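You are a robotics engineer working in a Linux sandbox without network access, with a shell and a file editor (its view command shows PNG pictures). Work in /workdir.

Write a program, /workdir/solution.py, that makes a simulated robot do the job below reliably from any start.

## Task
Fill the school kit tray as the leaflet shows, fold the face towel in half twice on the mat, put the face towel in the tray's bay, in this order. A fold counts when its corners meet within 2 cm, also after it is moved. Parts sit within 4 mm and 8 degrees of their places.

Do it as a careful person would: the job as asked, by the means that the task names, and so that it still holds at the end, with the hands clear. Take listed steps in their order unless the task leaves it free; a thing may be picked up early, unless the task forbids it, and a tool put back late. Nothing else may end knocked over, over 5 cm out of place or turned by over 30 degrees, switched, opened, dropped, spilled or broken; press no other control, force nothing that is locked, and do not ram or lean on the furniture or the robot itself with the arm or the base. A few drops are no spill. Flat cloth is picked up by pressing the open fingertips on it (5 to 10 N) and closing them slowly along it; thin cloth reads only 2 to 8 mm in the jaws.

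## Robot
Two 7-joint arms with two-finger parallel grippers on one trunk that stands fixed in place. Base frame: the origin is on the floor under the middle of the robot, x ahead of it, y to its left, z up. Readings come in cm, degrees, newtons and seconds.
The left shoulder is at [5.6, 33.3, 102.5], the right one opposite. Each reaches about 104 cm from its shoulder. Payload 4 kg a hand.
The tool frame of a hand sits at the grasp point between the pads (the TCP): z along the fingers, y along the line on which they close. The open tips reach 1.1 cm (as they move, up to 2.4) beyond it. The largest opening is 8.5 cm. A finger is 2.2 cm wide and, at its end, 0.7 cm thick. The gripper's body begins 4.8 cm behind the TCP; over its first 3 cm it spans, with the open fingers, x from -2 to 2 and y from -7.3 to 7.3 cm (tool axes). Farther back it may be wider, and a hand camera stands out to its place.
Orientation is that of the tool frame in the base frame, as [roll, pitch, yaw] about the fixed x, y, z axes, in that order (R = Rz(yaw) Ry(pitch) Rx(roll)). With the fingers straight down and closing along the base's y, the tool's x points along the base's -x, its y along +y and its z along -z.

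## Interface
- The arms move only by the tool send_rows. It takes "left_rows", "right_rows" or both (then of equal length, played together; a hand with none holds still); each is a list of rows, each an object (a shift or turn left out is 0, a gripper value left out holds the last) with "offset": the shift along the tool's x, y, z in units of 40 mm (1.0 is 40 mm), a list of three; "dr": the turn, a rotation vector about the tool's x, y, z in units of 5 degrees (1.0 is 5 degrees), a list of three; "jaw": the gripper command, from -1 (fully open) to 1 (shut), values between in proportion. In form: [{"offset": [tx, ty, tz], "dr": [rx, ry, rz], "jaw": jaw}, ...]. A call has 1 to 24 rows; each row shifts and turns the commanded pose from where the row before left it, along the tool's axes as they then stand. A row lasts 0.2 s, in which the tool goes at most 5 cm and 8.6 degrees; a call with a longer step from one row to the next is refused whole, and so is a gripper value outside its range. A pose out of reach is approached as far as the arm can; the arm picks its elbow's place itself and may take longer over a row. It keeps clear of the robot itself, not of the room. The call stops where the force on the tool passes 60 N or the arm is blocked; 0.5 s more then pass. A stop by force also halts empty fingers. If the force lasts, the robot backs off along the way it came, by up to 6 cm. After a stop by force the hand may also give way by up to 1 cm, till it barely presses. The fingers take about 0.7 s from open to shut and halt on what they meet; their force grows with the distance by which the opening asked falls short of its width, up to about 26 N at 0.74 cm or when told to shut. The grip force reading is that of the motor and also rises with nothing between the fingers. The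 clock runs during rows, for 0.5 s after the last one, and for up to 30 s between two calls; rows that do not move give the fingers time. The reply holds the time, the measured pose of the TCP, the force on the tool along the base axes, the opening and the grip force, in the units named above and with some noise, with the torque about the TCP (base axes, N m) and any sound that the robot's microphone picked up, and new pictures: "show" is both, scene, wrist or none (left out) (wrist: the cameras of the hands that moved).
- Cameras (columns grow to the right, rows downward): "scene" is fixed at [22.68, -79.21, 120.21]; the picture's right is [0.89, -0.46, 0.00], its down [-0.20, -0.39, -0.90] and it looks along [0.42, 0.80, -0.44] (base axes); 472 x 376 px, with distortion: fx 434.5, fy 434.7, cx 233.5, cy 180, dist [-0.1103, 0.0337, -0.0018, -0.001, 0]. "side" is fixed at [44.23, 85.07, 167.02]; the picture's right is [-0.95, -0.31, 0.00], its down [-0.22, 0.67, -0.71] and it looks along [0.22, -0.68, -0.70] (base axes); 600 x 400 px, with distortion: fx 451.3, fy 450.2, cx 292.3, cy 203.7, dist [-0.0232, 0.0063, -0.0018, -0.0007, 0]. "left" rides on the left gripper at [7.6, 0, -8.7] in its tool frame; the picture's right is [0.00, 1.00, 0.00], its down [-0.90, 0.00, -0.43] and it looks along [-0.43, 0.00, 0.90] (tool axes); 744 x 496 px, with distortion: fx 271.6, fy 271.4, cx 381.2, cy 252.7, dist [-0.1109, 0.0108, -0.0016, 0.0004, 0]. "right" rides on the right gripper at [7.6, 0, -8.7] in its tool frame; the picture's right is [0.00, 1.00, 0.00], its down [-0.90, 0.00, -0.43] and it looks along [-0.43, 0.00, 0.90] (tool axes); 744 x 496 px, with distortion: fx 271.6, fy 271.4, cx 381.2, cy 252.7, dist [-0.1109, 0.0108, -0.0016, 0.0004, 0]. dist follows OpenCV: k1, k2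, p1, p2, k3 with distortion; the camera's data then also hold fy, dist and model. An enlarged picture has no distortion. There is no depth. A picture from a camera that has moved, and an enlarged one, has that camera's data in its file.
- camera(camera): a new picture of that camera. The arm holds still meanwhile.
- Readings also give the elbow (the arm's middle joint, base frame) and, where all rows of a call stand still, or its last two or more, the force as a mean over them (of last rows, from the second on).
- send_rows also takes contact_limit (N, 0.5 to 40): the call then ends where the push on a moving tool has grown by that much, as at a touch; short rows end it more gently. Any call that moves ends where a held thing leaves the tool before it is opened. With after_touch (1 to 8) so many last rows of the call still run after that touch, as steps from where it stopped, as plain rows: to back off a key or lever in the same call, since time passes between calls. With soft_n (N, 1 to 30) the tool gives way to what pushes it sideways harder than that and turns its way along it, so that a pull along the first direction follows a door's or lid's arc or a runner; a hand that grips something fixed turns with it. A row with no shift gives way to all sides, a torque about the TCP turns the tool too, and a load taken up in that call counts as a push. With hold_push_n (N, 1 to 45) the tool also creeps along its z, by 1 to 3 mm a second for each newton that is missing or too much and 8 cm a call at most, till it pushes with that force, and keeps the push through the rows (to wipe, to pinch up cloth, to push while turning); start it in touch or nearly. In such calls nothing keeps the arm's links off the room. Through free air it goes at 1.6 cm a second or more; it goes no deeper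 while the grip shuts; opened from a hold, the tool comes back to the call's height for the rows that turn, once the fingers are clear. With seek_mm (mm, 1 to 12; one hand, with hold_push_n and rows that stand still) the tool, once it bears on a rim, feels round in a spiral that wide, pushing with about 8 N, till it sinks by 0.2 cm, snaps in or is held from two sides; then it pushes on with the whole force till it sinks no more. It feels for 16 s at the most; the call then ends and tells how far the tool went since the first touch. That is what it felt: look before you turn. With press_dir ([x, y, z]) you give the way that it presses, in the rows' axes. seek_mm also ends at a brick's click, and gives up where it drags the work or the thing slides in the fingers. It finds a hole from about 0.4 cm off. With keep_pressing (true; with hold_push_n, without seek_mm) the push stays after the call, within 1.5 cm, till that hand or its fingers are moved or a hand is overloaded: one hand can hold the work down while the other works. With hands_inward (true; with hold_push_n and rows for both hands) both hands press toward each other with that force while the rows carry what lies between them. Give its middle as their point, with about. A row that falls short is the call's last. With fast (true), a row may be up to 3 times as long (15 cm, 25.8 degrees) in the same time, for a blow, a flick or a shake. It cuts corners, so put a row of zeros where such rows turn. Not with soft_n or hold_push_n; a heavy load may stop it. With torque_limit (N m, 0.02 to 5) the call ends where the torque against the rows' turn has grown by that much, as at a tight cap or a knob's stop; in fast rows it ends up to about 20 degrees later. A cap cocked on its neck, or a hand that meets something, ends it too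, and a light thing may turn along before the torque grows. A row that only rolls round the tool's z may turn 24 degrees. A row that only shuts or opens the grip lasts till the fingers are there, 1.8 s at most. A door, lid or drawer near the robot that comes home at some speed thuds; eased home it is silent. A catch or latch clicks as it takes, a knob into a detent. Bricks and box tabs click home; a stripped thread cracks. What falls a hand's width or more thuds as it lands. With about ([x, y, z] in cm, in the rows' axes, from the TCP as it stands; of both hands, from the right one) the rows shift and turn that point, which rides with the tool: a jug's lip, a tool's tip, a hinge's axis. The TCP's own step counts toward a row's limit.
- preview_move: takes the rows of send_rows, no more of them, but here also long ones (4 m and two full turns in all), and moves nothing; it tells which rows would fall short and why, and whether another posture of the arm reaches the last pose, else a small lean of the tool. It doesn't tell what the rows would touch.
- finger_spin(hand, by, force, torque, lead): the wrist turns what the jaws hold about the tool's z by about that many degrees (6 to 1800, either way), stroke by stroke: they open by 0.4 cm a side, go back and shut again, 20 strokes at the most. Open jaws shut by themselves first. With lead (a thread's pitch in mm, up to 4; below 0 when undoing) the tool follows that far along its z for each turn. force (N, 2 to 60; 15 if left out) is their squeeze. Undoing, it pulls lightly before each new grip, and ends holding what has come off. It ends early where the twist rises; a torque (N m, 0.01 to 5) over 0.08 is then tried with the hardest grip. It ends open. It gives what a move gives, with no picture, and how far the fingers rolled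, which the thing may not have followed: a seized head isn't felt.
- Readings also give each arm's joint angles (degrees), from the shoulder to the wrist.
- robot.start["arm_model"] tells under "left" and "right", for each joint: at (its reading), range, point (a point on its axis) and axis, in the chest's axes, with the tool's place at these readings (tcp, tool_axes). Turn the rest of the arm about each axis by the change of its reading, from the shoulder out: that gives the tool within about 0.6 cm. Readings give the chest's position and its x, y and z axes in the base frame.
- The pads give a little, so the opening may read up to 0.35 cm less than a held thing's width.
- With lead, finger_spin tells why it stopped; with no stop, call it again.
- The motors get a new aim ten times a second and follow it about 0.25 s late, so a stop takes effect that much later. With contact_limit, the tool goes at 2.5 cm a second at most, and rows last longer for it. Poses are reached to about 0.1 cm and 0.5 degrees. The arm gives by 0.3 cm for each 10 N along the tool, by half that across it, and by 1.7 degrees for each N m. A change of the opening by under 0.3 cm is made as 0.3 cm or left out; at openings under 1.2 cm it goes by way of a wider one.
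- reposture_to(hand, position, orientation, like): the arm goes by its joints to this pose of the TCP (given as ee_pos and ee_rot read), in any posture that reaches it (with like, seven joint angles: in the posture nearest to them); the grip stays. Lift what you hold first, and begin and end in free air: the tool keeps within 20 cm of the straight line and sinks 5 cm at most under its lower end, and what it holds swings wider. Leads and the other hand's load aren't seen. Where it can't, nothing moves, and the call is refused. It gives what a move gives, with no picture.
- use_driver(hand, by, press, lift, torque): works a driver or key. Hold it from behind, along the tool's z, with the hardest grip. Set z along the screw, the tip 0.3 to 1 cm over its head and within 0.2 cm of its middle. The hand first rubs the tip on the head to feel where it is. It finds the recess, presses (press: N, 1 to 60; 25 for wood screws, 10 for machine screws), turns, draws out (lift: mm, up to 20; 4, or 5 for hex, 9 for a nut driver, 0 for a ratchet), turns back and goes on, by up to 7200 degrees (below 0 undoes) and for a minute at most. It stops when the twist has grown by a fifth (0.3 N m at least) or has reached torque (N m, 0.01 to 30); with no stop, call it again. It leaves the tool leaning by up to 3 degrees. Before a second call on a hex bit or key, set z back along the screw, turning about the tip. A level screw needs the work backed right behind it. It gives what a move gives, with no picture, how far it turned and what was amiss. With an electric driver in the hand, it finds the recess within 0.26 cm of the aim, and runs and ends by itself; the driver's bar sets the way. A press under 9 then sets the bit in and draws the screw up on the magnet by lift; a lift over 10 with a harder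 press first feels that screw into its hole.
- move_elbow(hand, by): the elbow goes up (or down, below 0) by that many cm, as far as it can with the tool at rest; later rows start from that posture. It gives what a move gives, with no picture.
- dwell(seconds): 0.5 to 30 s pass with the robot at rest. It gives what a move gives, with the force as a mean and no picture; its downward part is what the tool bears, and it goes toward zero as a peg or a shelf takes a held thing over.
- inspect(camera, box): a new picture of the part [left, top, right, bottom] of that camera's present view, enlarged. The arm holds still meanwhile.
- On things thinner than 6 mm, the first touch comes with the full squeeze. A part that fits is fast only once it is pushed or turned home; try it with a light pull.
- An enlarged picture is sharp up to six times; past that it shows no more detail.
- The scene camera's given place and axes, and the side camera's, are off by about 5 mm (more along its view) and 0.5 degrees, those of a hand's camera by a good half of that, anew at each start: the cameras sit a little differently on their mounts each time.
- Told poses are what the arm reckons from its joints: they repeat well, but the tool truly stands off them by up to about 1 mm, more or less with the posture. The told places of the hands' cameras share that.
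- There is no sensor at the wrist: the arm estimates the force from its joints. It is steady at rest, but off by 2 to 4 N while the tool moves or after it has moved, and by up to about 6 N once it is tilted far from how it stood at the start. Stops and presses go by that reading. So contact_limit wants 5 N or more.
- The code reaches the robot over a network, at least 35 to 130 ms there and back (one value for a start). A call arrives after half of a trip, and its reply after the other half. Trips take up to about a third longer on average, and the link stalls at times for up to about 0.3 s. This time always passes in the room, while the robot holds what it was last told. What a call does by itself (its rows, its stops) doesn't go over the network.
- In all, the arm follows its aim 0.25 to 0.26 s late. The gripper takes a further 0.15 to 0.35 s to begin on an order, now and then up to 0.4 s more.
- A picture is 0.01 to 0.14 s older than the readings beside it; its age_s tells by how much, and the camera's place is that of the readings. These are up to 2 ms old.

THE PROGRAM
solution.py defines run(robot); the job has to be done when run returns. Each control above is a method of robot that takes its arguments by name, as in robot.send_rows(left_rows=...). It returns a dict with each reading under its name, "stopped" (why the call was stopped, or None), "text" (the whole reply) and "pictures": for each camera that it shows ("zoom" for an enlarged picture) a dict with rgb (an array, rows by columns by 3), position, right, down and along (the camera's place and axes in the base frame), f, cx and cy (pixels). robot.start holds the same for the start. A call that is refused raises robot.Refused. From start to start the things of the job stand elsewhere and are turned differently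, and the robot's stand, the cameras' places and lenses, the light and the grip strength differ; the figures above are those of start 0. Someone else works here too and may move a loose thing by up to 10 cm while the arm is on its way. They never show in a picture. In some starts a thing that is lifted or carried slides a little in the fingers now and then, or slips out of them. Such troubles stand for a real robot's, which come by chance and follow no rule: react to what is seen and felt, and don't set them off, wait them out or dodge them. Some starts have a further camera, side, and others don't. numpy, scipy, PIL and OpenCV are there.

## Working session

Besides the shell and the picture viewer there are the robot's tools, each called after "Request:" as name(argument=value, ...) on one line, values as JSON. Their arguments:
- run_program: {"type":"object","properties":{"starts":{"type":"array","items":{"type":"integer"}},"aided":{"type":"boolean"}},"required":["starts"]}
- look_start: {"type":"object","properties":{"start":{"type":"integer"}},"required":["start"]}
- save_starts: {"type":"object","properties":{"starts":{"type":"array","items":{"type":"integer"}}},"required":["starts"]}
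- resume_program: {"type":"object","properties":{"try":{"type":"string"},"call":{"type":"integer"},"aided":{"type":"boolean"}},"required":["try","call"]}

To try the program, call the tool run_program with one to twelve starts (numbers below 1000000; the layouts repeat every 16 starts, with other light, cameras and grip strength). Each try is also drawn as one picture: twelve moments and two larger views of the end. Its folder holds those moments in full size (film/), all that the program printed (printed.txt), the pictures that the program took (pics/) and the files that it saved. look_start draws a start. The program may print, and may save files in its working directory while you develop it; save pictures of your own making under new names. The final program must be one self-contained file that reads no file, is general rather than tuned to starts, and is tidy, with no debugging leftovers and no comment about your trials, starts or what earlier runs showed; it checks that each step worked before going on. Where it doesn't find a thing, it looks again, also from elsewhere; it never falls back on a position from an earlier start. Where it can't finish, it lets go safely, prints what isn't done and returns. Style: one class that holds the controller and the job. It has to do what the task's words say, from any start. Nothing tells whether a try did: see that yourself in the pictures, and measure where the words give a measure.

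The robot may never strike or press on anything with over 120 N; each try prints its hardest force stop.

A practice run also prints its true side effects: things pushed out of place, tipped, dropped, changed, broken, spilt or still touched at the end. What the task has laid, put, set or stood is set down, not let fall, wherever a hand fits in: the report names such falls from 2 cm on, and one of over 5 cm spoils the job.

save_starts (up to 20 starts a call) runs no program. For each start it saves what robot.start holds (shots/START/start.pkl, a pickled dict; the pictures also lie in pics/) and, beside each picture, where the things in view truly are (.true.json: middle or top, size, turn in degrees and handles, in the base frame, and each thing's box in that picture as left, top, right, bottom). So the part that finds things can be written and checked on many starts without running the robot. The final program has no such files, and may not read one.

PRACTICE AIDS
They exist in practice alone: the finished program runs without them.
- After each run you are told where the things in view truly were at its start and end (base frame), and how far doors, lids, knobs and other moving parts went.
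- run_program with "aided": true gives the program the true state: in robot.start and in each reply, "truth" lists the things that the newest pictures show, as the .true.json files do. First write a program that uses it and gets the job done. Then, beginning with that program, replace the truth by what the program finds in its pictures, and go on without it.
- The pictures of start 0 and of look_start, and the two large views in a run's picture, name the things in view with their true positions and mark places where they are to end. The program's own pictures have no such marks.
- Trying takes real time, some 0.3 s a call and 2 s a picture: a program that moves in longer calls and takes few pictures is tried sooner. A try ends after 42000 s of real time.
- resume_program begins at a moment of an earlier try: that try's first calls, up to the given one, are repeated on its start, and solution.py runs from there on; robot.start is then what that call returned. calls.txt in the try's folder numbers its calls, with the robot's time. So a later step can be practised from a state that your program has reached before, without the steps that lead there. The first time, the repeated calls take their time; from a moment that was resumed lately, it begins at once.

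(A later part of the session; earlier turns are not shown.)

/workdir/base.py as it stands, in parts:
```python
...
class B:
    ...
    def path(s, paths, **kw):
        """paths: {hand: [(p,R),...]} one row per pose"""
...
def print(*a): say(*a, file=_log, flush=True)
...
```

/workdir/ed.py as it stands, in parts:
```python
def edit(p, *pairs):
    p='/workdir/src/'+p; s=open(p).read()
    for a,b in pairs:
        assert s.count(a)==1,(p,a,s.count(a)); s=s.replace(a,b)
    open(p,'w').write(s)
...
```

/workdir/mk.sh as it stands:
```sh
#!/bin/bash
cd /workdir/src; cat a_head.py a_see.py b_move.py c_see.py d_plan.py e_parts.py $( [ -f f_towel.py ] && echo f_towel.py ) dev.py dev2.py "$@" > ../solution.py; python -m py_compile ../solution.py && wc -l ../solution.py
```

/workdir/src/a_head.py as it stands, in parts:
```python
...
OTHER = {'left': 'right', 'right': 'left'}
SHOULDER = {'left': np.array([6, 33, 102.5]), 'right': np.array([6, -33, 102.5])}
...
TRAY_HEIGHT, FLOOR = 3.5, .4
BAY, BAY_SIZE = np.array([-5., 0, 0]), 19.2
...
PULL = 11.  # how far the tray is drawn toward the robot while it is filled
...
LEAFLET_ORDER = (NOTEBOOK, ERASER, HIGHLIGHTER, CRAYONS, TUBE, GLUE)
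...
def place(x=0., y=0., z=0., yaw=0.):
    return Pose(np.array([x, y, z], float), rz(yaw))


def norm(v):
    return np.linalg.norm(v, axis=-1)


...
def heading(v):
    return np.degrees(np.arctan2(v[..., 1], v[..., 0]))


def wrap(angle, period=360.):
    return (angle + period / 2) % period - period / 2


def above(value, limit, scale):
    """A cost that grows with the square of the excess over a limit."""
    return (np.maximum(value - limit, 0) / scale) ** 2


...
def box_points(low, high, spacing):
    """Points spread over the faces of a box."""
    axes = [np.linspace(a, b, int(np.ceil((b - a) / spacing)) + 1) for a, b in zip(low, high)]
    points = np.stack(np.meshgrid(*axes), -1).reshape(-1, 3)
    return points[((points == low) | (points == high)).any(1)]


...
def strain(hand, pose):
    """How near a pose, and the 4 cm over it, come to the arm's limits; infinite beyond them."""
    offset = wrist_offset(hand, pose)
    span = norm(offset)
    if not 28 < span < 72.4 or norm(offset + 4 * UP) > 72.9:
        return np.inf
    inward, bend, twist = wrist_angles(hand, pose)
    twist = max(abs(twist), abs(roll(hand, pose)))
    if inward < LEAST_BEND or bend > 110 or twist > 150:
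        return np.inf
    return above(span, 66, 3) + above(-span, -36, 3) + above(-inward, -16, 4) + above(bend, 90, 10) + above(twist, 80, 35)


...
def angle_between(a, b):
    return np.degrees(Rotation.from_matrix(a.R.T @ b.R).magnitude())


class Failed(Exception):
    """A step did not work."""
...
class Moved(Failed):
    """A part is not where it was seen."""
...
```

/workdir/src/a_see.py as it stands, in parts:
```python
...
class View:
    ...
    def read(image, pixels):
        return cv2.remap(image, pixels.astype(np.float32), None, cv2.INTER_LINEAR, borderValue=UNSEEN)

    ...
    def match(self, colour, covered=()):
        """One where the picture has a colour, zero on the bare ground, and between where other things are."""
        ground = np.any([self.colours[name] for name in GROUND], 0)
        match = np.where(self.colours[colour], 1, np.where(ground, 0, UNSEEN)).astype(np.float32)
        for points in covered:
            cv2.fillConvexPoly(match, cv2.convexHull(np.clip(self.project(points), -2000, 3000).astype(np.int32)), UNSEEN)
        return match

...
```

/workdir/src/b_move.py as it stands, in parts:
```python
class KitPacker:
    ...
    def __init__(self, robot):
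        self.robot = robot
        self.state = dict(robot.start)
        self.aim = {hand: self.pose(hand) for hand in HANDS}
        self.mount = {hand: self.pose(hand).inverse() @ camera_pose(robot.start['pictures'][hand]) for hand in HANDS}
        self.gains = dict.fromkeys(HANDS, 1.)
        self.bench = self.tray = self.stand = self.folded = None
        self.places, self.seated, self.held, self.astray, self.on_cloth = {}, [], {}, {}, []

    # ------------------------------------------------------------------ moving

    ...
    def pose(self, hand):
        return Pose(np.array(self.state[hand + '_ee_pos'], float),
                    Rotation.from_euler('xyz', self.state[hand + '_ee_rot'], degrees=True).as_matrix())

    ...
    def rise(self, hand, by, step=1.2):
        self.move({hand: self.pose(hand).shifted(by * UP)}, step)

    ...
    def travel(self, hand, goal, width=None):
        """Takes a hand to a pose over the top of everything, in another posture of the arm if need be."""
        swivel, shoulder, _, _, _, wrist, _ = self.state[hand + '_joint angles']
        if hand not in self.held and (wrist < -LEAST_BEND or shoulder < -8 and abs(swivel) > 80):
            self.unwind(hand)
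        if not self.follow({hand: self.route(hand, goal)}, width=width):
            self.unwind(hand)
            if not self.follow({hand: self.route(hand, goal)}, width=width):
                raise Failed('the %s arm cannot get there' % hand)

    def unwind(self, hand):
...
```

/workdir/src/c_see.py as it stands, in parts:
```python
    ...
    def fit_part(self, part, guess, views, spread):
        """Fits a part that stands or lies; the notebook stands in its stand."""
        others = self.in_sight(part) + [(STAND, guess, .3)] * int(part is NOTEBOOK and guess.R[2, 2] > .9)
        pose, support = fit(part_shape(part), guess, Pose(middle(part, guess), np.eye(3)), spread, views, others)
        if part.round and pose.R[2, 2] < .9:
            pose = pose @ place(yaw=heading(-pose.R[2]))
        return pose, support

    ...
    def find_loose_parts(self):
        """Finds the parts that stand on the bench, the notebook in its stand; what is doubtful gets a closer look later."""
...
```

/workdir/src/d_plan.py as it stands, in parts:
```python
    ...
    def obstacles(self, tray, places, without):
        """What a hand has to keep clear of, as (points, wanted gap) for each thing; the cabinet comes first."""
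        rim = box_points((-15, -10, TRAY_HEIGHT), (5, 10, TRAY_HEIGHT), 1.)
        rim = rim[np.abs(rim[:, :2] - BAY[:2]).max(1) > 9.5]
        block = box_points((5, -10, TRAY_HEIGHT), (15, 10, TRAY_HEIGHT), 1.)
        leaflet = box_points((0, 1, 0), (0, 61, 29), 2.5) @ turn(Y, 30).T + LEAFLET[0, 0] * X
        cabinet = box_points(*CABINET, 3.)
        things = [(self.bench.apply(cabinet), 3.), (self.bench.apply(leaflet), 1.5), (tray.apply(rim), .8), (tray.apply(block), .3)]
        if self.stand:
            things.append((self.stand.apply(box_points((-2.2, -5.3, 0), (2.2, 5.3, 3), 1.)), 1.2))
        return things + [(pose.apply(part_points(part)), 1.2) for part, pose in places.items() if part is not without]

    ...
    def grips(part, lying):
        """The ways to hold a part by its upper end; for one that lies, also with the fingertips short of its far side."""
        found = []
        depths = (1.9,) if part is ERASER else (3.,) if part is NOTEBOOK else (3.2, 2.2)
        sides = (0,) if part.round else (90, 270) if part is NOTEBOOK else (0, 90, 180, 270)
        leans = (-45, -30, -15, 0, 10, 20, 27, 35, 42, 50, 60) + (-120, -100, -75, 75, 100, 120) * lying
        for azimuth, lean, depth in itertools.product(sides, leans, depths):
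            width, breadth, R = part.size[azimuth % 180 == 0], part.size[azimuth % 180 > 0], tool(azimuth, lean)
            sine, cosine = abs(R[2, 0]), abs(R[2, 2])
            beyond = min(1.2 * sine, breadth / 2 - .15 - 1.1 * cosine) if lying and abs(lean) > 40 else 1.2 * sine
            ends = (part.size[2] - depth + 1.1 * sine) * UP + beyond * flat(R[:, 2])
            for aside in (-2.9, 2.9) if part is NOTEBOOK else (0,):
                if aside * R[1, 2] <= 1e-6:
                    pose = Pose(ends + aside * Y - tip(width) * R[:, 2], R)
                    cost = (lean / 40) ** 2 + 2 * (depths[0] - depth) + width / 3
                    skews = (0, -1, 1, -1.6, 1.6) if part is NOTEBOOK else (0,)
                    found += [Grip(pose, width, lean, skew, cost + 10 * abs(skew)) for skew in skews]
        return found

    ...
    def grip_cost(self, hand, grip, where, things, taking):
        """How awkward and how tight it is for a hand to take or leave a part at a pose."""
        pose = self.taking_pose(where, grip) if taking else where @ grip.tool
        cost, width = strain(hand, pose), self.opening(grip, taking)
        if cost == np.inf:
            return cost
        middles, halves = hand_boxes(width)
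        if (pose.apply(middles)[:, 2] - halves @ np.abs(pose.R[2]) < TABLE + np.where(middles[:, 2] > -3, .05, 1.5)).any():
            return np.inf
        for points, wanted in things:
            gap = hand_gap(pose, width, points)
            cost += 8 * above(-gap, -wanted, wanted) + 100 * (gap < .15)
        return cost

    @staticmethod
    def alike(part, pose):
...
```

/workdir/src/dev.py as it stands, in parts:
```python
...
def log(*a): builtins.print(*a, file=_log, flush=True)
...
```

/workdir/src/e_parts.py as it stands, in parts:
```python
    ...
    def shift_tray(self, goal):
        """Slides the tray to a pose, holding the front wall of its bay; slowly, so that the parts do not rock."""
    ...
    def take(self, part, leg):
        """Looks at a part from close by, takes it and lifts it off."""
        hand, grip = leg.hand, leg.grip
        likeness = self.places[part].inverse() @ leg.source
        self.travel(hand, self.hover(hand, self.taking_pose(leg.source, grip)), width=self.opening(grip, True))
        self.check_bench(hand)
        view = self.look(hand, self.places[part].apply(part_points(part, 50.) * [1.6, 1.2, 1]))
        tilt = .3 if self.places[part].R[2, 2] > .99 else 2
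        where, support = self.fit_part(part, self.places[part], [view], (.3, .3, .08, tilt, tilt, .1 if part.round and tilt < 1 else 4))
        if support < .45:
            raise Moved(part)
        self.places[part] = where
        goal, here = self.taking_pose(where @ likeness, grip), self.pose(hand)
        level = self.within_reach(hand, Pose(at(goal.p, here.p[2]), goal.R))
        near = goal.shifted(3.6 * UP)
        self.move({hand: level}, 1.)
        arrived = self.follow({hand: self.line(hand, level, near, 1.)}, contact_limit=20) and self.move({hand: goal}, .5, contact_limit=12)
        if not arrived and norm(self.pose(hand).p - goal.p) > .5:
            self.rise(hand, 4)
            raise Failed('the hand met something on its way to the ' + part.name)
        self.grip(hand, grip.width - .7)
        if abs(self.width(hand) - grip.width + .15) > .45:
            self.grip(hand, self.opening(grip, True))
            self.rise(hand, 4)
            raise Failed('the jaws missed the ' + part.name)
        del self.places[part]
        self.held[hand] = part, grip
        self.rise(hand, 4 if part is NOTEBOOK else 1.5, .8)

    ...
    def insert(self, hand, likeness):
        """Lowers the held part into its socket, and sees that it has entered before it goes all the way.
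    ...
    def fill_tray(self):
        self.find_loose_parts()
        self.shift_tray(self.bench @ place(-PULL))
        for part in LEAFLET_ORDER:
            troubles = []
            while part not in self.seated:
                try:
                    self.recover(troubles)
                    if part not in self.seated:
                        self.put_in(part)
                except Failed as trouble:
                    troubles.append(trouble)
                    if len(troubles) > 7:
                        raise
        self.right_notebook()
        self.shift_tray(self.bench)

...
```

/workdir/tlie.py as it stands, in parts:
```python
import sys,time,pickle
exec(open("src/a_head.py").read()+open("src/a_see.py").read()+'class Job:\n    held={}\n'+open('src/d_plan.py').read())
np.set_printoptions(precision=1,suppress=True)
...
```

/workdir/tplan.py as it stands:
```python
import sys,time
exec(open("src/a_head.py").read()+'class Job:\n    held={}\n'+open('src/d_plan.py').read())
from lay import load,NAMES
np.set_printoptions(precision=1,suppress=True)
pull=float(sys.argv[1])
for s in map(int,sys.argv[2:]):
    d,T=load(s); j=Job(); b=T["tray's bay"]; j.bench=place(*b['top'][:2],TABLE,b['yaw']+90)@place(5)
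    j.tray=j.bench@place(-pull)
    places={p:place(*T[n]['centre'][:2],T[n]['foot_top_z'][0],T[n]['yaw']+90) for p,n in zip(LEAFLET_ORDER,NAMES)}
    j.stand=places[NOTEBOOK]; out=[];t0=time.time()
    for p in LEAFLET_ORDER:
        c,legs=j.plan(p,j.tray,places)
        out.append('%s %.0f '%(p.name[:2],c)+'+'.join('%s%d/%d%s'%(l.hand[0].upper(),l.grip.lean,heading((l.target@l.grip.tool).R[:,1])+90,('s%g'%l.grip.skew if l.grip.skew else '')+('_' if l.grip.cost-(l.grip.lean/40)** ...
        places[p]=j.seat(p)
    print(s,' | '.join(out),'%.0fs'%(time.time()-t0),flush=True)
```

```bash
cd /workdir; grep -h "^PLAN glue" runs/0[34]*_start{7,23,39,231,247,263}/log.txt 2>/dev/null | uniq -c; cat > tcrowd.py <<'EOF'
import glob,re
exec(open("src/a_head.py").read())
# all logged poses where a hand went far across: distance of that arm from the other's shoulder
rows=[]
for f in sorted(glob.glob('runs/0[34]*/log.txt')):
    for l in open(f):
        m=re.match(r'\d+ t\d+ send \d+ ([LR]) \[\s*(\S+)\s+(\S+)\s+(\S+?)\s*\]',l)
        if m:
            s=1 if m[1]=='L' else -1; p=np.array(m.groups()[1:],float)
            if s*p[1]<-25: rows.append((norm((p-SHOULDER['right' if s>0 else 'left'])[:2]),f[5:17],m[1],p,'meet' in l))
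rows.sort(key=lambda r:r[0]); seen=set()
for r in rows:
    if (r[1],r[4]) not in seen and len(seen)<25: seen.add((r[1],r[4])); print(*r)
EOF
python tcrowd.py; grep -l "meet the other\|meet its\|would meet" runs/0[34]*/log.txt | xargs grep -ho "would meet [a-z ']*" | sort | uniq -c
```

```text
      9 PLAN glue stick 13 right lean 42 az 80->60 skew 0
      8 PLAN glue stick 13 right lean 42 az 72->60 skew 0
23.462229220600502 042_start263 R [25.39 46.21 93.02] True
24.940513226475513 042_start247 R [24.56 49.66 93.17] True
27.031694360509476 040_start231 R [23.85 53.3  84.25] False
43.14068265570215 040_start226 R [49.13 32.04 76.95] False
43.15141944362897 042_start246 R [49.15 32.65 76.87] False
43.36050853022829 038_start214 R [49.36 32.79 81.99] False
43.37913092720968 042_start242 R [49.37 32.11 76.83] False
43.45288252809012 035_start34/ R [49.41 31.07 77.02] False
43.46495254800125 037_start34/ R [49.45 31.86 81.97] False
43.77402197651022 042_start262 R [49.75 31.55 76.94] False
43.95369609031759 036_start34/ R [49.95 32.43 76.95] False
44.000947717066275 042_start258 R [49.97 31.35 76.96] False
44.85136564253089 042_start249 R [50.85 33.35 76.83] False
45.040516204857155 037_start39/ R [51.   31.09 76.94] False
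45.08129212877555 034_start39/ R [51.02 30.65 76.89] False
45.13824210134905 038_start204 L [ 51.   -29.47  75.93] False
45.181677702360716 035_start39/ R [51.12 30.64 77.07] False
45.22293223575844 036_start39/ R [51.2  31.56 76.85] False
45.5093001484312 035_start41/ R [51.5  32.08 81.86] False
45.84504335258066 038_start201 R [51.84 32.32 81.97] False
45.950004352556924 036_start41/ R [51.95 33.02 76.88] False
45.95319901813148 034_start41/ R [51.93 31.54 81.9 ] False
45.958425778087744 037_start41/ R [51.95 32.12 81.75] False
46.16896901599601 042_start265 R [52.16 32.09 81.9 ] False
46.21278827337731 042_start251 L [ 52.07 -29.37  84.08] False
     51 would meet the other arm
      1 would meet the robot's body
```

```bash
cd /workdir; cp -r src src_042; cat > /tmp/e.py <<'EOF'
import sys; sys.path.insert(0,'/workdir')
from ed import *
edit('a_head.py',
("""    return above(span, 66, 3) + above(-span, -36, 3) + above(-inward, -16, 4) + above(bend, 90, 10) + above(twist, 80, 35)
""","""    crowding = above(-norm((pose.p - SHOULDER[OTHER[hand]])[:2]), -40, 1.)
    return above(span, 66, 3) + above(-span, -36, 3) + above(-inward, -16, 4) + above(bend, 90, 10) + above(twist, 80, 35) + crowding
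"""))
edit('c_see.py',
("pose = pose @ place(yaw=heading(-pose.R[2]))","pose = pose @ place(yaw=wrap(heading(-pose.R[2]), 15))"))
edit('b_move.py',
("""        self.places, self.seated, self.held, self.astray, self.on_cloth = {}, [], {}, {}, []
""","""        self.places, self.seated, self.held, self.astray, self.on_cloth = {}, [], {}, {}, []
        self.shunned = []  # (hand, pose) that the arm has failed to take
"""),
("""                raise Failed('the %s arm cannot get there' % hand)
""","""                self.shunned.append((hand, goal))
                raise Failed('the %s arm cannot get there' % hand)
"""))
edit('d_plan.py',
("""        rim = box_points((-15, -10, TRAY_HEIGHT), (5, 10, TRAY_HEIGHT), 1.)
        rim = rim[np.abs(rim[:, :2] - BAY[:2]).max(1) > 9.5]
        block = box_points((5, -10, TRAY_HEIGHT), (15, 10, TRAY_HEIGHT), 1.)
""","""        rim, block = (box_points((low, -10, 0), (high, 10, TRAY_HEIGHT), 1.) for low, high in ((-15, 5), (5, 15)))
        rim, block = rim[(np.abs(rim[:, :2] - BAY[:2]).max(1) > 9.5) & (rim[:, 2] > 1)], block[block[:, 2] > 1]
"""),
("""        for azimuth, lean, depth in itertools.product(sides, leans, depths):
""","""        amidships = [(azimuth, lean, part.size[2] / 2 + 1.1) for azimuth in sides for lean in (-90, 90) if lying]
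        for azimuth, lean, depth in list(itertools.product(sides, leans, depths)) + amidships:
"""),
("2 * (depths[0] - depth)","2 * abs(depths[0] - depth)"),
('''"""The ways to hold a part by its upper end; for one that lies, also with the fingertips short of its far side."""''',
 '''"""The ways to hold a part by its upper end; one that lies also by its middle, the fingertips short of its far side."""'''),
("""            cost += 8 * above(-gap, -wanted, wanted) + 100 * (gap < .15)
        return cost
""","""            cost += 8 * above(-gap, -wanted, wanted) + 100 * (gap < .15)
        return cost + sum(15 + 50 * (angle_between(pose, failed) < 25) for which, failed in self.shunned
                          if which == hand and norm((pose.p - failed.p)[:2]) < 4)
"""))
edit('e_parts.py',
("""        if support < .45:
            raise Moved(part)
        self.places[part] = where
""","""        if support < .45 or angle_between(where, self.places[part]) > 20:
            raise Moved(part)
        self.places[part] = where
"""),
("""            self.rise(hand, 4)
            raise Failed('the hand met something""","""            self.rise(hand, 4)
            self.shunned.append((hand, goal))
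            raise Failed('the hand met something"""),
("""        self.find_loose_parts()
        self.shift_tray(self.bench @ place(-PULL))
        for part in LEAFLET_ORDER:
            troubles = []
""","""        self.find_loose_parts()
        self.shift_tray(self.bench @ place(-PULL))
        for part in LEAFLET_ORDER:
            troubles, self.shunned = [], []
"""))
EOF
python /tmp/e.py; sed -i 's/held={}/held={}; shunned=[]/' tlie.py tplan.py; cat lay.py; (time python tplan.py 11 0 1 2 3 4 5 6 7) > /tmp/p1.txt 2>&1 & python tplan.py 11 8 9 10 11 12 13 14 15; wait; cat /tmp/p1.txt
```

```text
import json,glob,pickle,numpy as np
def load(s):
    d=pickle.load(open(f'shots/{s}/start.pkl','rb'));T={}
    for f in glob.glob(f'shots/{s}/pics/*.true.json'):
        for t in json.load(open(f))['things']: T[t['name']]=t
    return d,T
NAMES=['yellow squared notebook','eraser','highlighter','crayon box','pencil tube','glue stick']
if __name__=='__main__':
  for s in range(16):
    d,T=load(s)
    b=T.get("tray's bay"); m=T.get('mat')
    print(s,'mat',m and m['top'][:2],'bay',b and (b['top'][:2],b['yaw']),' '.join('%s(%.0f,%.0f,%d)'%(n[:2],*T[n]['centre'][:2],T[n]['yaw']) if n in T else n[:2]+'?' for n in NAMES), 'L',np.round(d['left_ee_pos']).astype(int),'R',np.round(d['right_ee_pos']).astype(int), d['chest position'])
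Traceback (most recent call last):
  File "/workdir/tplan.py", line 12, in <module>
    c,legs=j.plan(p,j.tray,places)
           ~~~~~~^^^^^^^^^^^^^^^^^
  File "<string>", line 391, in plan
  File "<string>", line 400, in stopovers
NameError: name 'stances' is not defined

real	0m6.584s
user	0m6.405s
sys	0m0.068sTraceback (most recent call last):
  File "/workdir/tplan.py", line 12, in <module>
    c,legs=j.plan(p,j.tray,places)
           ~~~~~~^^^^^^^^^^^^^^^^^
  File "<string>", line 391, in plan
  File "<string>", line 400, in stopovers
NameError: name 'stances' is not defined
```

```bash
cd /workdir; sed -i 's/exec(open("src\/a_head.py").read()+/exec(open("src\/a_head.py").read()+open("src\/a_see.py").read()+/' tplan.py; (time python tplan.py 11 0 1 2 3 4 5 6 7) > /tmp/p1.txt 2>&1 & python tplan.py 11 8 9 10 11 12 13 14 15; wait; cat /tmp/p1.txt
```

```text
8 no 11 L-45/74+R20/89 | er 11 L27/-60+R-15/89 | hi 7 R35/45 | cr 3 R20/0 | pe 10 L27/-59+R0/0 | gl 3 R27/59 11s
9 no 5 L10/-45 | er 8 L0/45+L20/-45 | hi 24 L0/45+L42/45 | cr 2 L10/45 | pe 3 L20/45 | gl 13 L20/30_ 6s
10 no 14 L-45/74+R20/270 | er 27 L0/135+R42/270T | hi 11 L35/-59+R10/59 | cr 12 L35/-60+R0/0 | pe 3 R27/45 | gl 1 R10/59 16s
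11 no 11 L-45/74+R20/89 | er 15 L20/-45+R-15/89 | hi 9 L27/-59+R10/75 | cr 11 L27/-60+R0/0 | pe 10 L27/-59+R0/0 | gl 2 R27/59 14s
12 no 11 L-45/89+R0/89 | er 13 L27/-60+R-15/89 | hi 8 R35/45 | cr 5 R27/270 | pe 10 L27/-59+R0/0 | gl 2 R27/59 13s
13 no 10 L-45/74+R20/89 | er 13 L20/-75+R10/270 | hi 9 L20/-59+R10/75 | cr 8 L35/270 | pe 9 L35/-45_ | gl 2 R27/59 11s
14 no 10 L-45/74+R20/89 | er 12 L20/-45+R10/270 | hi 9 L20/-59+R10/75 | cr 4 R27/270 | pe 9 L35/-45_ | gl 6 R35/59 10s
15 no 12 L-45/74+R20/89 | er 12 R20/45+R10/270 | hi 10 L27/-59+R10/75 | cr 5 R27/0 | pe 10 L27/-59+R0/0 | gl 4 R27/59 10s
0 no 11 L-45/74+R20/89 | er 12 L27/-59+R-15/89 | hi 5 R20/45 | cr 11 L27/-60+R0/0 | pe 1 R20/45 | gl 9 L27/-59+R10/59 14s
1 no 22 R50/74+L-45/89+R0/270 | er 20 L-15/105+R27/270T | hi 10 L35/-59+R10/59 | cr 11 L35/-60+R0/0 | pe 2 R20/45 | gl 7 R35/59 16s
2 no 1 L20/-45 | er 14 L-15/255+L20/-45 | hi 24 L0/45+L42/45 | cr 2 L10/45 | pe 5 L10/14 | gl 14 L20/30_ 5s
3 no 27 L60/254s-1+R20/270 | er 12 L27/-59+R-15/89 | hi 4 R20/45 | cr 3 R27/270 | pe 1 R20/45 | gl 7 R35/59 8s
4 no 12 L-45/104+R0/89 | er 13 L20/-59+R-15/89 | hi 9 L20/-59+R10/75 | cr 6 L35/0 | pe 7 R35/45 | gl 9 L20/-59+R10/59 13s
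5 no 13 L-45/89+R0/89 | er 16 L-15/75+R10/270 | hi 9 L10/-45+R10/75 | cr 4 L27/270 | pe 6 L27/-45_ | gl 9 L10/-45+R10/59 14s
6 no 1 L20/-45 | er 1 L10/-45 | hi 24 L0/45+L42/45 | cr 2 L10/45 | pe 3 L20/45 | gl 14 L20/30_ 4s
7 no 1 L20/-45 | er 8 L10/-45 | hi 19 L42/45 | cr 3 L0/45 | pe 4 L20/45 | gl 16 L20/30_ 5s

real	1m19.617s
user	1m18.471s
sys	0m0.088s
```

```bash
cd /workdir; cat ts4.py; python ts4.py 042; cat ts5.py; python ts5.py 042; cat src/x9.py | head -80
```

```text
from ts import *
# per run: fold 1 offsets, corners after fold 2, after the slide, and at the end (in the folded towel's axes)
rows=[]
for d in dirs(sys.argv[1:]):
    try: L=open(d+'/log.txt').read().split('\n')
    except FileNotFoundError: continue
    T=[(m[1],np.array(ast.literal_eval(m[2])),i) for i,l in enumerate(L) for m in [re.match(r'TOWEL (\S+) (\[\[.*\]\])',l)] if m]
    last=lambda tag:[t for t in T if t[0]==tag]
    if not last('seen1.8'): continue
    C0=last('seen0.5')[-1][1]; C1=last('seen1.0')[-1][1]; C2=last('seen1.8')[0][1]
    edges=[(i,(i+1)%4) for i in range(4) if np.linalg.norm(C1[i]-C1[(i+1)%4])>20]
    mv=max(edges,key=lambda e:C1[list(e),2].sum()); rest=[k for k in range(4) if k not in mv]; m2=np.linalg.norm(C2-C1,axis=1)
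    t0,t1=sorted(mv,key=lambda k:m2[k]); b3,b2=sorted(rest,key=lambda k:m2[k])
    ex=u((C1[b3]-C1[b2])[:2]); ey=np.array([-ex[1],ex[0]]); ey*=np.sign(ey@(C0[b3]-C0[t0])[:2]); R=np.c_[ex,ey]; hand=np.sign(np.linalg.det(R))
    f1=['%s%s'%(c[t0]-c[b3],c[t1]-c[b2]) for t in last('seen1.0') for c in [t[1][:,:2]@R]]; seq=[]
    for _,C,i in last('seen1.8'):
        k=re.search(r'cloth \[\s*(\S+)\s+(\S+).* yaw (\S+)',L[i-1]); mid=np.array([float(k[1]),float(k[2])])
        dg=np.median(C[:,:2],0)-mid; a=np.degrees(np.arctan2(dg[1],dg[0]))-45*hand; y=float(k[3]); a=np.radians(a+((y-a+45)%90-45))
        F=np.array([[np.cos(a),-np.sin(a)*hand],[np.sin(a),np.cos(a)*hand]]); c=(C[[t0,t1,b2,b3],:2]-C[b3,:2])@F
        seq.append(('%s%s%s %.1f'%(*c[:3],spread(C)),c[:3].ravel(),spread(C)))
    P=next((eval(l[2:]) for l in L if l.startswith('P ')),{}); st=int(d.split('start')[1])
    print(d[5:8],'%3d L%-2d'%(st,st%16),*['%s=%g'%(k,P.get(k,np.nan)) for k in sys.argv[1:] if not k[0].isdigit()],'f1',*f1[-1:],'n%d'%len(f1),'| f2',seq[0][0],'| %.1f |'%seq[-2][2] if len(seq)>2 else '|',seq[-1][0],'w',*[l.split()[-1] for l in L if l.startswith(('CLAMP','LAYERS')) and len(l.split())==2][:-1])
    rows.append((hand,np.r_[seq[0][1],seq[-1][1]]))
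for h in (-1,1):
    A=np.array([r for k,r in rows if k==h])
    if len(A): print('hand',h,len(A),'median',np.median(A,0),'sd',A.std(0))
042 242 L2  f1 [-0.1  1.4][ 1.6  0.2] n1 | f2 [ 0.1  1.5][ 0.1  1.6][-0.3  1.5] 1.6 | 2.0 | [ 0.2  1.8][ 0.0  2.2][-1.0  2.4] 2.6 w 0.95 0.95 0.95 0.87
042 243 L3  f1 [ 0.5  0.3][ 1.9 -0.1] n1 | f2 [ 0.5  0.5][ 0.7  0.7][ 0.3  0.9] 1.0 | 1.0 | [ 0.8  0.2][ 1.1 -0.0][ 0.3  0.3] 1.1 w 0.65 0.65 0.65 0.93
042 246 L6  f1 [-0.2  0.3][ 1.7  0.0] n1 | f2 [-0.2  0.5][ 0.4  0.4][-0.1  0.4] 0.6 | 1.1 | [ 0.4  1.4][ 0.7  1.6][-0.3  1.8] 1.9 w 0.71 0.71 0.71 0.93
042 248 L8  f1 [ 0.7  0.2][ 1.9  0.2] n1 | f2 [ 0.7  0.3][ 0.4  0.7][-3.1  0.8] 3.8 | 1.1 | [ 1.1  0.4][ 0.8  0.3][-0.1  0.1] 1.2 w 0.65 0.61 0.61 1.06
042 249 L9  f1 [ 0.0  0.4][ 1.8  0.3] n1 | f2 [-0.0  0.6][ 0.8  0.2][-0.3  0.0] 1.1 | 0.9 | [ 0.1  1.3][ 0.6  0.8][-0.6  1.1] 1.3 w 0.67 0.64 0.64 1.07
042 255 L15 f1 [ 0.6  0.1][ 1.4 -0.3] n1 | f2 [ 0.6  0.2][ 0.8  0.0][-0.2  0.5] 1.1 | 1.2 | [ 1.1 -0.0][ 1.0 -0.5][-0.2 -0.0] 1.3 w 1.12 1.12 1.12 0.92
042 258 L2  f1 [ 0.1 -0.2][ 1.8 -0.1] n1 | f2 [ 0.2  0.1][ 0.9 -0.5][-0.0 -0.3] 1.0 | 1.0 | [ 0.1  0.6][ 0.6 -0.1][-0.5  0.5] 1.3 w 0.65 0.65 0.65 0.95
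042 265 L9  f1 [ 0.2 -0.6][ 1.7 -0.4] n1 | f2 [ 0.2 -0.4][ 0.7 -0.5][ 0.5 -0.3] 0.9 | 0.7 | [ 0.6 -1.1][ 0.9 -1.3][ 0.2 -0.9] 1.6 w 0.76 0.72 0.72 0.97
hand -1 3 median [ 0.6  0.3  0.7  0.7 -0.2  0.8  1.1  0.2  1.0 -0.0 -0.1  0.1] sd [ 0.1  0.1  0.2  0.3  1.5  0.2  0.1  0.2  0.1  0.4  0.2  0.1]
hand 1 5 median [ 0.1  0.5  0.7  0.2 -0.1  0.0  0.2  1.3  0.6  0.8 -0.5  1.1] sd [ 0.2  0.6  0.3  0.8  0.3  0.7  0.2  1.0  0.3  1.2  0.4  1.2]
from ts import *
from scipy.spatial.transform import Rotation
# second pinch: where it was, relative to the true layers, and what it caught
for d in dirs(sys.argv[1:]):
    try: L=open(d+'/log.txt').read().split('\n')
    except FileNotFoundError: continue
    k=[i for i,l in enumerate(L) if l.startswith('PINCH') and ',' not in l]
    T=[(m[1],np.array(ast.literal_eval(m[2])),i) for i,l in enumerate(L) for m in [re.match(r'TOWEL (\S+) (\[\[.*\]\])',l)] if m]
    if not k or not [t for t in T if t[0]=='seen1.0']: continue
    C0=[t for t in T if t[0]=='seen0.5'][-1][1]; C1=[t for t in T if t[0]=='seen1.0'][0][1]
    i=k[0]; rows=[re.match(r'\d+ t\d+ send (\d+) (\w) \[(.*?)\] F \[(.*?)\] w (\S+)',l) for l in L]
    pre=[r for r in rows[:i] if r][-2:]; post=[r for r in rows[i:] if r][:3]
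    p=np.array(pre[1][3].split(),float); o=np.argsort(np.linalg.norm(C1[:,:2]-p[:2],axis=1))
    c1,c2=sorted(o[:2],key=lambda j:-C1[j,2]); far=C1[o[2:]].mean(0)
    ex=u((far-C1[[c1,c2]].mean(0))[:2]); ey=np.array([-ex[1],ex[0]]); ey*=np.sign(ey@(C1[c2,:2]-p[:2])); R=np.c_[ex,ey]
    P=next((eval(l[2:]) for l in L if l.startswith('P ')),{})
    w=[float(r[5]) for r in post if float(r[5])<2]
    print(d[5:8],'%3s'%d.split('start')[1],'h%+d'%np.sign(np.linalg.det(R)),pre[1][2],'from c1',(p-C1[c1])[:2]@R,'c2',(p-C1[c2])[:2]@R,'z%.1f'%(p[2]-73),*['%s=%g'%(k,P.get(k,np.nan)) for k in sys.argv[1:] if not k[0].isdigit()],'w',pre[1][5],*w[:2][-1:],'LOST' if min(w+[float(pre[1][5])])<.5 else '')
042 242 h+1 L from c1 [ 0.9 -7.0] c2 [ 2.5 -6.9] z2.9 w 0.95 0.95 
042 243 h-1 R from c1 [ 0.4 -6.9] c2 [ 2.3 -7.0] z3.1 w 0.65 0.65 
042 246 h+1 L from c1 [ 0.6 -6.9] c2 [ 2.3 -6.9] z3.0 w 0.71 0.71 
042 248 h-1 R from c1 [ 0.0 -7.0] c2 [ 1.9 -6.8] z3.1 w 0.65 0.61 
042 249 h+1 L from c1 [ 0.5 -7.2] c2 [ 2.3 -6.8] z3.0 w 0.67 0.64 
042 255 h-1 L from c1 [ 0.8 -6.7] c2 [ 2.2 -7.0] z3.0 w 1.12 1.12 
042 258 h+1 L from c1 [ 0.3 -6.9] c2 [ 2.2 -7.0] z3.0 w 0.65 0.65 
042 262 h+1 L from c1 [ 0.5 -7.1] c2 [ 2.3 -7.4] z3.0 w 0.4 0.4 LOST
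042 265 h+1 L from c1 [ 0.7 -6.9] c2 [ 2.4 -7.2] z3.0 w 0.76 0.72 
def rel(b, tag, F, hand=None, peek=None):
    b.mark(tag, hand)
    if peek is not None:
        pic = b.robot.start['pictures']['scene']; v = View(pic, camera_pose(pic), []); c = v.project(peek)
        b.call('inspect', camera='scene', box=[int(x) for x in np.r_[np.clip(c - [62, 50], 0, 999), c + [62, 50]]]); b.mark(tag)
    C = b.marks[tag]
    d = (C - C[0]) @ F.R
    sp = norm(C[:, None, :2] - C[None, :, :2]).max()
    print('%-7s' % tag, 'c0', F.local(C[0])[:2].round(1), 'c1', d[1, :2].round(1), 'c2', d[2, :2].round(1), 'c3', d[3, :2].round(1), 'sp %.1f' % sp, 'w', b.width(Q.get('hand', 'right')), 'top', b.known['face towel']['top_z'])

def under(frame, axes, x, z, tilt, width):
    R = frame.R @ turn(Y, -tilt) @ axes
    across = frame.R @ turn(Y, -tilt) @ X
    return Pose(frame.apply([x, 0, z]) + across * width / 2 - tip(width) * R[:, 2], R)

def play(b, hand, frame, axes, keys, n):
    keys = np.array(keys, float); ts = np.linspace(0, len(keys) - 1, n + 1)[1:]
    pts = np.stack([np.interp(ts, range(len(keys)), c) for c in keys.T], 1)
    rows = []
    for p in pts:
        pose = under(frame, axes, *p)
        some = b.rows(hand, [pose]); b.aim[hand] = pose
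        some[0]['jaw'] = jaw(p[3]); rows += some
    b.call('send_rows', **{hand + '_rows': rows})

def run(robot):
    import traceback
    st = dict(robot.start); st['pictures'] = {h: robot.camera(camera=h)['pictures'][h] for h in HANDS + ('scene',)}
    class R2:
        start = st; Refused = robot.Refused
        def __getattr__(s, k): return getattr(robot, k)
    b = Logged(R2()); hand = Q.get('hand', 'right'); cam = Q.get('cam', hand)
    try:
        b.call('camera', camera=cam)
        t = b.known["tray's bay"]; yaw = wrap(t['yaw'] + 90, 180)
        b.bench = b.tray = place(*t['top'][:2], TABLE, yaw) @ place(5)
        outline = b.outline(b.view(cam, b.pose(cam), st['pictures'][cam]), 1.8)
        (x, y), _, angle = cv2.minAreaRect(outline[:, :2].astype(np.float32))
        frame = place(x, y, TABLE, yaw + Q['turn'] + wrap(angle - yaw, 90)); size = np.ptp(frame.local(outline), axis=0)[:2]
        rel(b, 'before', frame); log('towel', b.bench.local(frame.p), size)
        if cam != hand: b.park(cam)
        edge = b.bench @ place(-18.9, b.bench.local(frame.p)[1] + Q['dv'])
        axes = tool(Q['az'], 0); w = Q['w']
        b.travel(hand, fingertips(frame.p + 5 * UP, frame.R @ axes, w), width=w)
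        b.move({hand: fingertips(frame.p + 2.2 * UP, frame.R @ axes, w)}, 2.)
        here = b.pose(hand); goal = edge @ place(size[0] / 2 - Q['over'], Q['y']) @ frame.inverse() @ here
        rows = [{}] * 3 + b.rows(hand, b.line(hand, here, goal, 1.2, 7.))
        b.call('send_rows', **{hand + '_rows': rows}, hold_push_n=Q['force'])
        b.rise(hand, 2, 1.); b.rise(hand, 5, 3.)
        rel(b, 'dragged', edge, peek=edge.p)
        axes = tool(Q['side'], Q['lean']); keys = Q['keys']
        first = under(edge, axes, *keys[0]); high = first.shifted(8 * UP)
        b.follow({hand: b.line(hand, b.pose(hand), high) + b.line(hand, high, first, 2.5)}, width=8.5)
        play(b, hand, edge, axes, keys[:-1], Q['n'])
        if Q.get('all'): rel(b, 'under', edge, peek=edge.p)
        play(b, hand, edge, axes, keys[-2:], 6)
        b.grip(hand, 0)
        rel(b, 'clamped', edge, peek=edge.p)
        bay = b.tray @ place(*BAY, Q['byaw']) @ place(0, -Q['y'])
        def K(f, pts): return [(*f.apply([p[0], 0, p[1]]), heading(f.R[:, 0]), p[2]) for p in pts]
        def go(keys, step):
            b.follow({hand: [under(place(*v[:4]), axes, 0, 0, v[4], 1.6) for v in polyline(keys, step)]})
        go(K(edge, [keys[-1][:3]] + Q['up']) + K(bay, Q['lay'][:2]), Q['step'])
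        if Q.get('all'): rel(b, 'hung', bay, peek=bay.p + 6 * UP)
        go(K(bay, Q['lay'][1:]), Q['step2'])
        rel(b, 'laid', bay, peek=bay.p)
        last = (*Q['lay'][-1], 1.6)
        play(b, hand, bay, axes, [last, last[:3] + (Q['open'],)], 3)
        play(b, hand, bay, axes, [last[:3] + (Q['open'],)] + [k + (Q['open'],) for k in Q['out']], 8)
        rel(b, 'final', bay, peek=bay.p)
    except Exception as e:
        log(traceback.format_exc()); print('ERROR', repr(e))
Q = dict(az=45, byaw=0, y=0, turn=90, dv=0, w=7, over=4.5, force=8, side=90, lean=-20, n=10, step=2, step2=1.3, open=3.5, all=1,
 keys=[(-8,-2.5,55,8.5),(-1.5,-2.5,55,8.5),(-1.3,.3,45,8.5),(-1,.5,30,2)],up=[(0,6,30),(4,14,20),(6,18,15)],lay=[(7.5,18,15),(7.5,12,15),(3,8.5,25),(-2,5,30),(-6,2.5,30)],out=[(-8.3,6.5,30),(-9,10,30)])
```

```bash
cd /workdir; cat ts.py; f=runs/042_start242/log.txt; n=$(grep -n "see towel" $f | head -1 | cut -d: -f1); sed -n "$n,+75p" $f | cut -c1-260 | grep -v "^      err"
```

```text
import sys,re,glob,numpy as np,ast
np.set_printoptions(suppress=True,precision=1,formatter={'float':lambda x:'%4.1f'%x})
def u(v): return v/np.linalg.norm(v)
def spread(c): return np.linalg.norm(c[:,None,:2]-c[None,:,:2],axis=2).max()
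def load(d):
    L=open(d+'/log.txt').read().split('\n')
    P=next((eval(l[2:]) for l in L if l.startswith('P ')),{})
    T=[(m[1],np.array(ast.literal_eval(m[2]))) for l in L for m in [re.match(r'TOWEL (\S+) (\[\[.*\]\])',l)] if m]
    C0=next((C for t,C in T if t=='seen0.5'),None); C1=next((C for t,C in T if t=='seen1.0'),None)
    later=[(t,C) for t,C in T if t in('seen1.8','final','folded')]
    if C0 is None or C1 is None or not later: return L,P,T,None
    edges=[(i,(i+1)%4) for i in range(4) if np.linalg.norm(C1[i]-C1[(i+1)%4])>20]
    mv=max(edges,key=lambda e:C1[list(e),2].sum()); rest=[k for k in range(4) if k not in mv]
    C2=later[0][1]; m2=np.linalg.norm(C2-C1,axis=1)
    t0,t1=sorted(mv,key=lambda k:m2[k]); b3,b2=sorted(rest,key=lambda k:m2[k])
    ex=u((C1[b3]-C1[b2])[:2]); ey=np.array([-ex[1],ex[0]]); ey*=np.sign(ey@(C0[b3]-C0[t0])[:2]); R=np.c_[ex,ey]
    return L,P,T,(C0,C1,later,[t0,t1,b2,b3],R)
def dirs(args): return [d for a in args if a[0].isdigit() for d in sorted(glob.glob('runs/%s_*'%a),key=lambda s:int(s.split('start')[1]))]
if __name__=='__main__':
  keys=[a for a in sys.argv[1:] if not a[0].isdigit()]
  for d in dirs(sys.argv[1:]):
    try: L,P,T,r=load(d)
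    except FileNotFoundError: continue
    st=int(d.split('start')[1])
    out='%s %3d L%-2d %s'%(d[5:8],st,st%16,' '.join('%s=%-4g'%(k,P.get(k,np.nan)) for k in keys))
    if r:
        C0,C1,later,(t0,t1,b2,b3),R=r; C2=later[0][1]
        c=C1[:,:2]@R; out+=' f1 0%s 1-2%s'%(c[t0]-c[b3],c[t1]-c[b2])
        c=C2[:,:2]@R; out+=' | mv%4.1f 0%s 1%s 2%s %.1f'%((c[b3]-C1[b3,:2]@R)[0],c[t0]-c[b3],c[t1]-c[b3],c[b2]-c[b3],spread(C2))
        out+=' | '+' '.join('%.1f'%spread(C) for t,C in later[1:])
        W=[(m[1],float(m[2])) for l in L for m in [re.match(r'\d+ t\d+ send 7 (\w) .* w (\S+) ',l)] if m and float(m[2])<2.4]
        out+=' w '+' '.join('%s%.2f'%w for w in W[:3])+(' c1 is R' if C1[t1,1]<C1[t0,1] else ' c1 is L')
    print(out, *[l[:60] for l in open(d+'/printed.txt').read().split('\n') if l.startswith('ERROR') and not r])
== see towel real 1544
330 t552 send 18 L [46.09 32.44 97.98] F [1.5, -0.2, 0.9] w 8.51 0.1 q [41, 9, 24, 118, 31, 44, -83] 
332 picture left see towel
   cloth [54.97 44.53 73.  ] yaw 47.3 tilt 0.0 [31.29 30.97]
TOWEL seen0.5 [[32.9, 43.3, 73.3], [55.1, 22.8, 73.4], [76.1, 44.7, 73.3], [53.8, 64.8, 74.0]] 74.0 1.0 spread 43.2
333 t558 send 15 L [75.95 45.4  84.23] F [0.8, 0.0, -0.1] w 4.52 0.0 q [1, 55, 13, 60, 4, 50, -45] 
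334 t564 send 24 R [55.27 23.14 84.14] F [-0.3, -1.1, -1.6] w 4.52 0.0 q [50, 57, 4, 56, -3, 47, 0] 
336 picture left corner
   CORNER left -1 -1.0 vs expected [-0.22  0.01  0.  ] vs truth (2, array([ 0.2 , -0.32]))
338 picture right corner
   CORNER right -1 1.0 vs expected [-0.13  0.15  0.  ] vs truth (1, array([ 0.07, -0.19]))
339 t567 send 2 L [74.15 45.31 78.79] F [0.9, -1.3, 0.7] w 4.52 0.2 q [2, 57, 13, 68, 4, 40, -46] 
339 t567 send 2 R [54.89 24.92 78.75] F [0.8, -0.3, 0.1] w 4.52 0.1 q [52, 62, 4, 55, -3, 43, -2] 
340 t569 send 1 L [74.16 45.4  75.87] F [0.8, -0.6, 0.5] w 4.52 0.0 q [1, 59, 13, 68, 4, 38, -46] 
340 t569 send 1 R [54.86 25.01 75.88] F [1.4, -1.7, 0.5] w 4.52 0.0 q [52, 64, 4, 55, -4, 41, -2] 
341 t573 send 7 L [74.31 45.35 75.78] F [-1.0, 0.0, 7.7] w 0.34 43.0 q [2, 60, 13, 68, 4, 38, -46] 
341 t573 send 7 R [55.   25.3  75.82] F [2.2, 0.8, 6.9] w 0.42 30.7 q [52, 65, 4, 55, -4, 40, -2] 
LAYERS 0.34 0.42
PINCH [0.34, 0.42]
342 picture zoom pinched1
TOWEL pinched1 [[34.5, 41.3, 73.3], [54.4, 24.6, 73.9], [75.0, 45.8, 73.2], [54.9, 63.7, 73.5]] 75.4 0.96 spread 40.7
343 t574 send 3 L [74.49 44.34 79.85] F [1.5, -1.2, -0.1] w 0.34 42.5 q [2, 56, 13, 67, 4, 43, -46] 
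343 t574 send 3 R [55.74 24.18 79.69] F [1.0, -0.1, -0.8] w 0.42 30.2 q [51, 62, 4, 54, -3, 45, -1] 
LAYERS 0.34 0.42
344 t578 send 12 L [74.61 46.11 85.49] F [1.2, -0.2, -0.3] w 0.34 42.9 q [1, 52, 13, 64, 4, 49, -42] 
344 t578 send 12 R [55.81 26.26 85.34] F [1.0, 0.0, 0.4] w 0.42 30.4 q [52, 61, 4, 45, -2, 54, -3] 
LAYERS 0.34 0.42
346 picture left corner
   CORNER left 1 -1.0 vs expected [0.57 1.17 0.  ] vs truth (3, array([ 0.22, -0.5 ]))
348 picture right corner
   CORNER right 1 1.0 vs expected [0.05 1.45 0.  ] vs truth (0, array([-0.01, -0.23]))
349 t583 send 10 L [66.96 52.26 76.97] F [1.2, -0.7, 1.7] w 0.34 42.6 q [-5, 52, 13, 84, 3, 28, -40] 
349 t583 send 10 R [49.39 32.13 76.97] F [0.9, -0.2, 1.9] w 0.46 30.7 q [59, 67, 5, 46, -1, 46, -8] 
350 picture zoom down2
TOWEL down2 [[45.0, 32.4, 73.3], [48.8, 31.4, 75.1], [67.6, 52.7, 74.4], [65.9, 54.4, 73.8]] 76.5 0.48 spread 30.4
351 t585 send 1 L [66.95 52.25 76.87] F [1.3, -0.1, 1.0] w 3.04 0.0 q [-5, 52, 13, 84, 3, 28, -40] 
351 t585 send 1 R [49.37 32.11 76.83] F [1.1, -0.2, 0.4] w 3.04 0.1 q [59, 68, 5, 46, -2, 46, -8] 
352 t586 send 4 L [66.93 52.23 81.89] F [0.7, -0.9, 0.7] w 3.04 0.1 q [-5, 47, 13, 83, 4, 34, -39] 
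352 t586 send 4 R [49.38 32.08 81.84] F [2.5, -0.1, -0.4] w 3.04 0.0 q [59, 64, 4, 44, -1, 52, -8] 
353 t587 send 2 L [66.92 57.21 87.95] F [0.9, -0.3, -0.4] w 3.04 0.1 q [-11, 44, 11, 76, 3, 43, -32] 
353 t587 send 2 R [49.31 27.06 87.76] F [1.0, 1.4, -0.2] w 3.0 0.1 q [56, 53, 4, 56, -1, 50, -5] 
== see towel real 1799
354 t592 send 23 R [ 42.65 -51.97 100.14] F [-0.2, 0.3, -1.1] w 3.0 0.0 q [-6, 11, 30, 105, -13, 58, 41] 
355 t596 send 14 L [49.7  28.41 97.88] F [0.2, -1.0, 1.3] w 8.51 0.1 q [42, 15, 22, 110, 28, 47, -84] 
357 picture left see towel
   cloth [61.09 39.96 73.  ] yaw 49.7 tilt 0.0 [31.82 15.3 ]
TOWEL seen1.0 [[45.1, 32.2, 73.3], [46.1, 33.5, 74.8], [64.8, 55.1, 74.7], [65.9, 54.2, 73.4]] 75.3 0.51 spread 30.3
358 t602 send 19 L [61.71 40.8  85.34] F [0.1, -0.1, 0.0] w 1.33 0.0 q [-28, 44, -28, 85, 16, 49, 39] 
360 picture left corner
   CORNER left 1 1.0 vs expected [-0.29 -0.31  0.  ] vs truth (2, array([0.46, 0.37])) (3, array([0.43, 1.79]))
361 t605 send 4 L [51.99 29.4  85.17] F [1.4, -0.5, 0.5] w 4.52 0.0 q [-19, 33, -27, 108, 15, 35, 25] 
363 picture left corner
   CORNER left -1 1.0 vs expected [-0.15  0.22  0.  ] vs truth (0, array([0.2 , 0.71])) (1, array([-1.44,  0.63]))
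364 t607 send 2 L [51.68 29.23 79.28] F [1.0, -0.9, 0.1] w 4.52 0.2 q [-16, 39, -23, 111, 18, 26, 23] 
```

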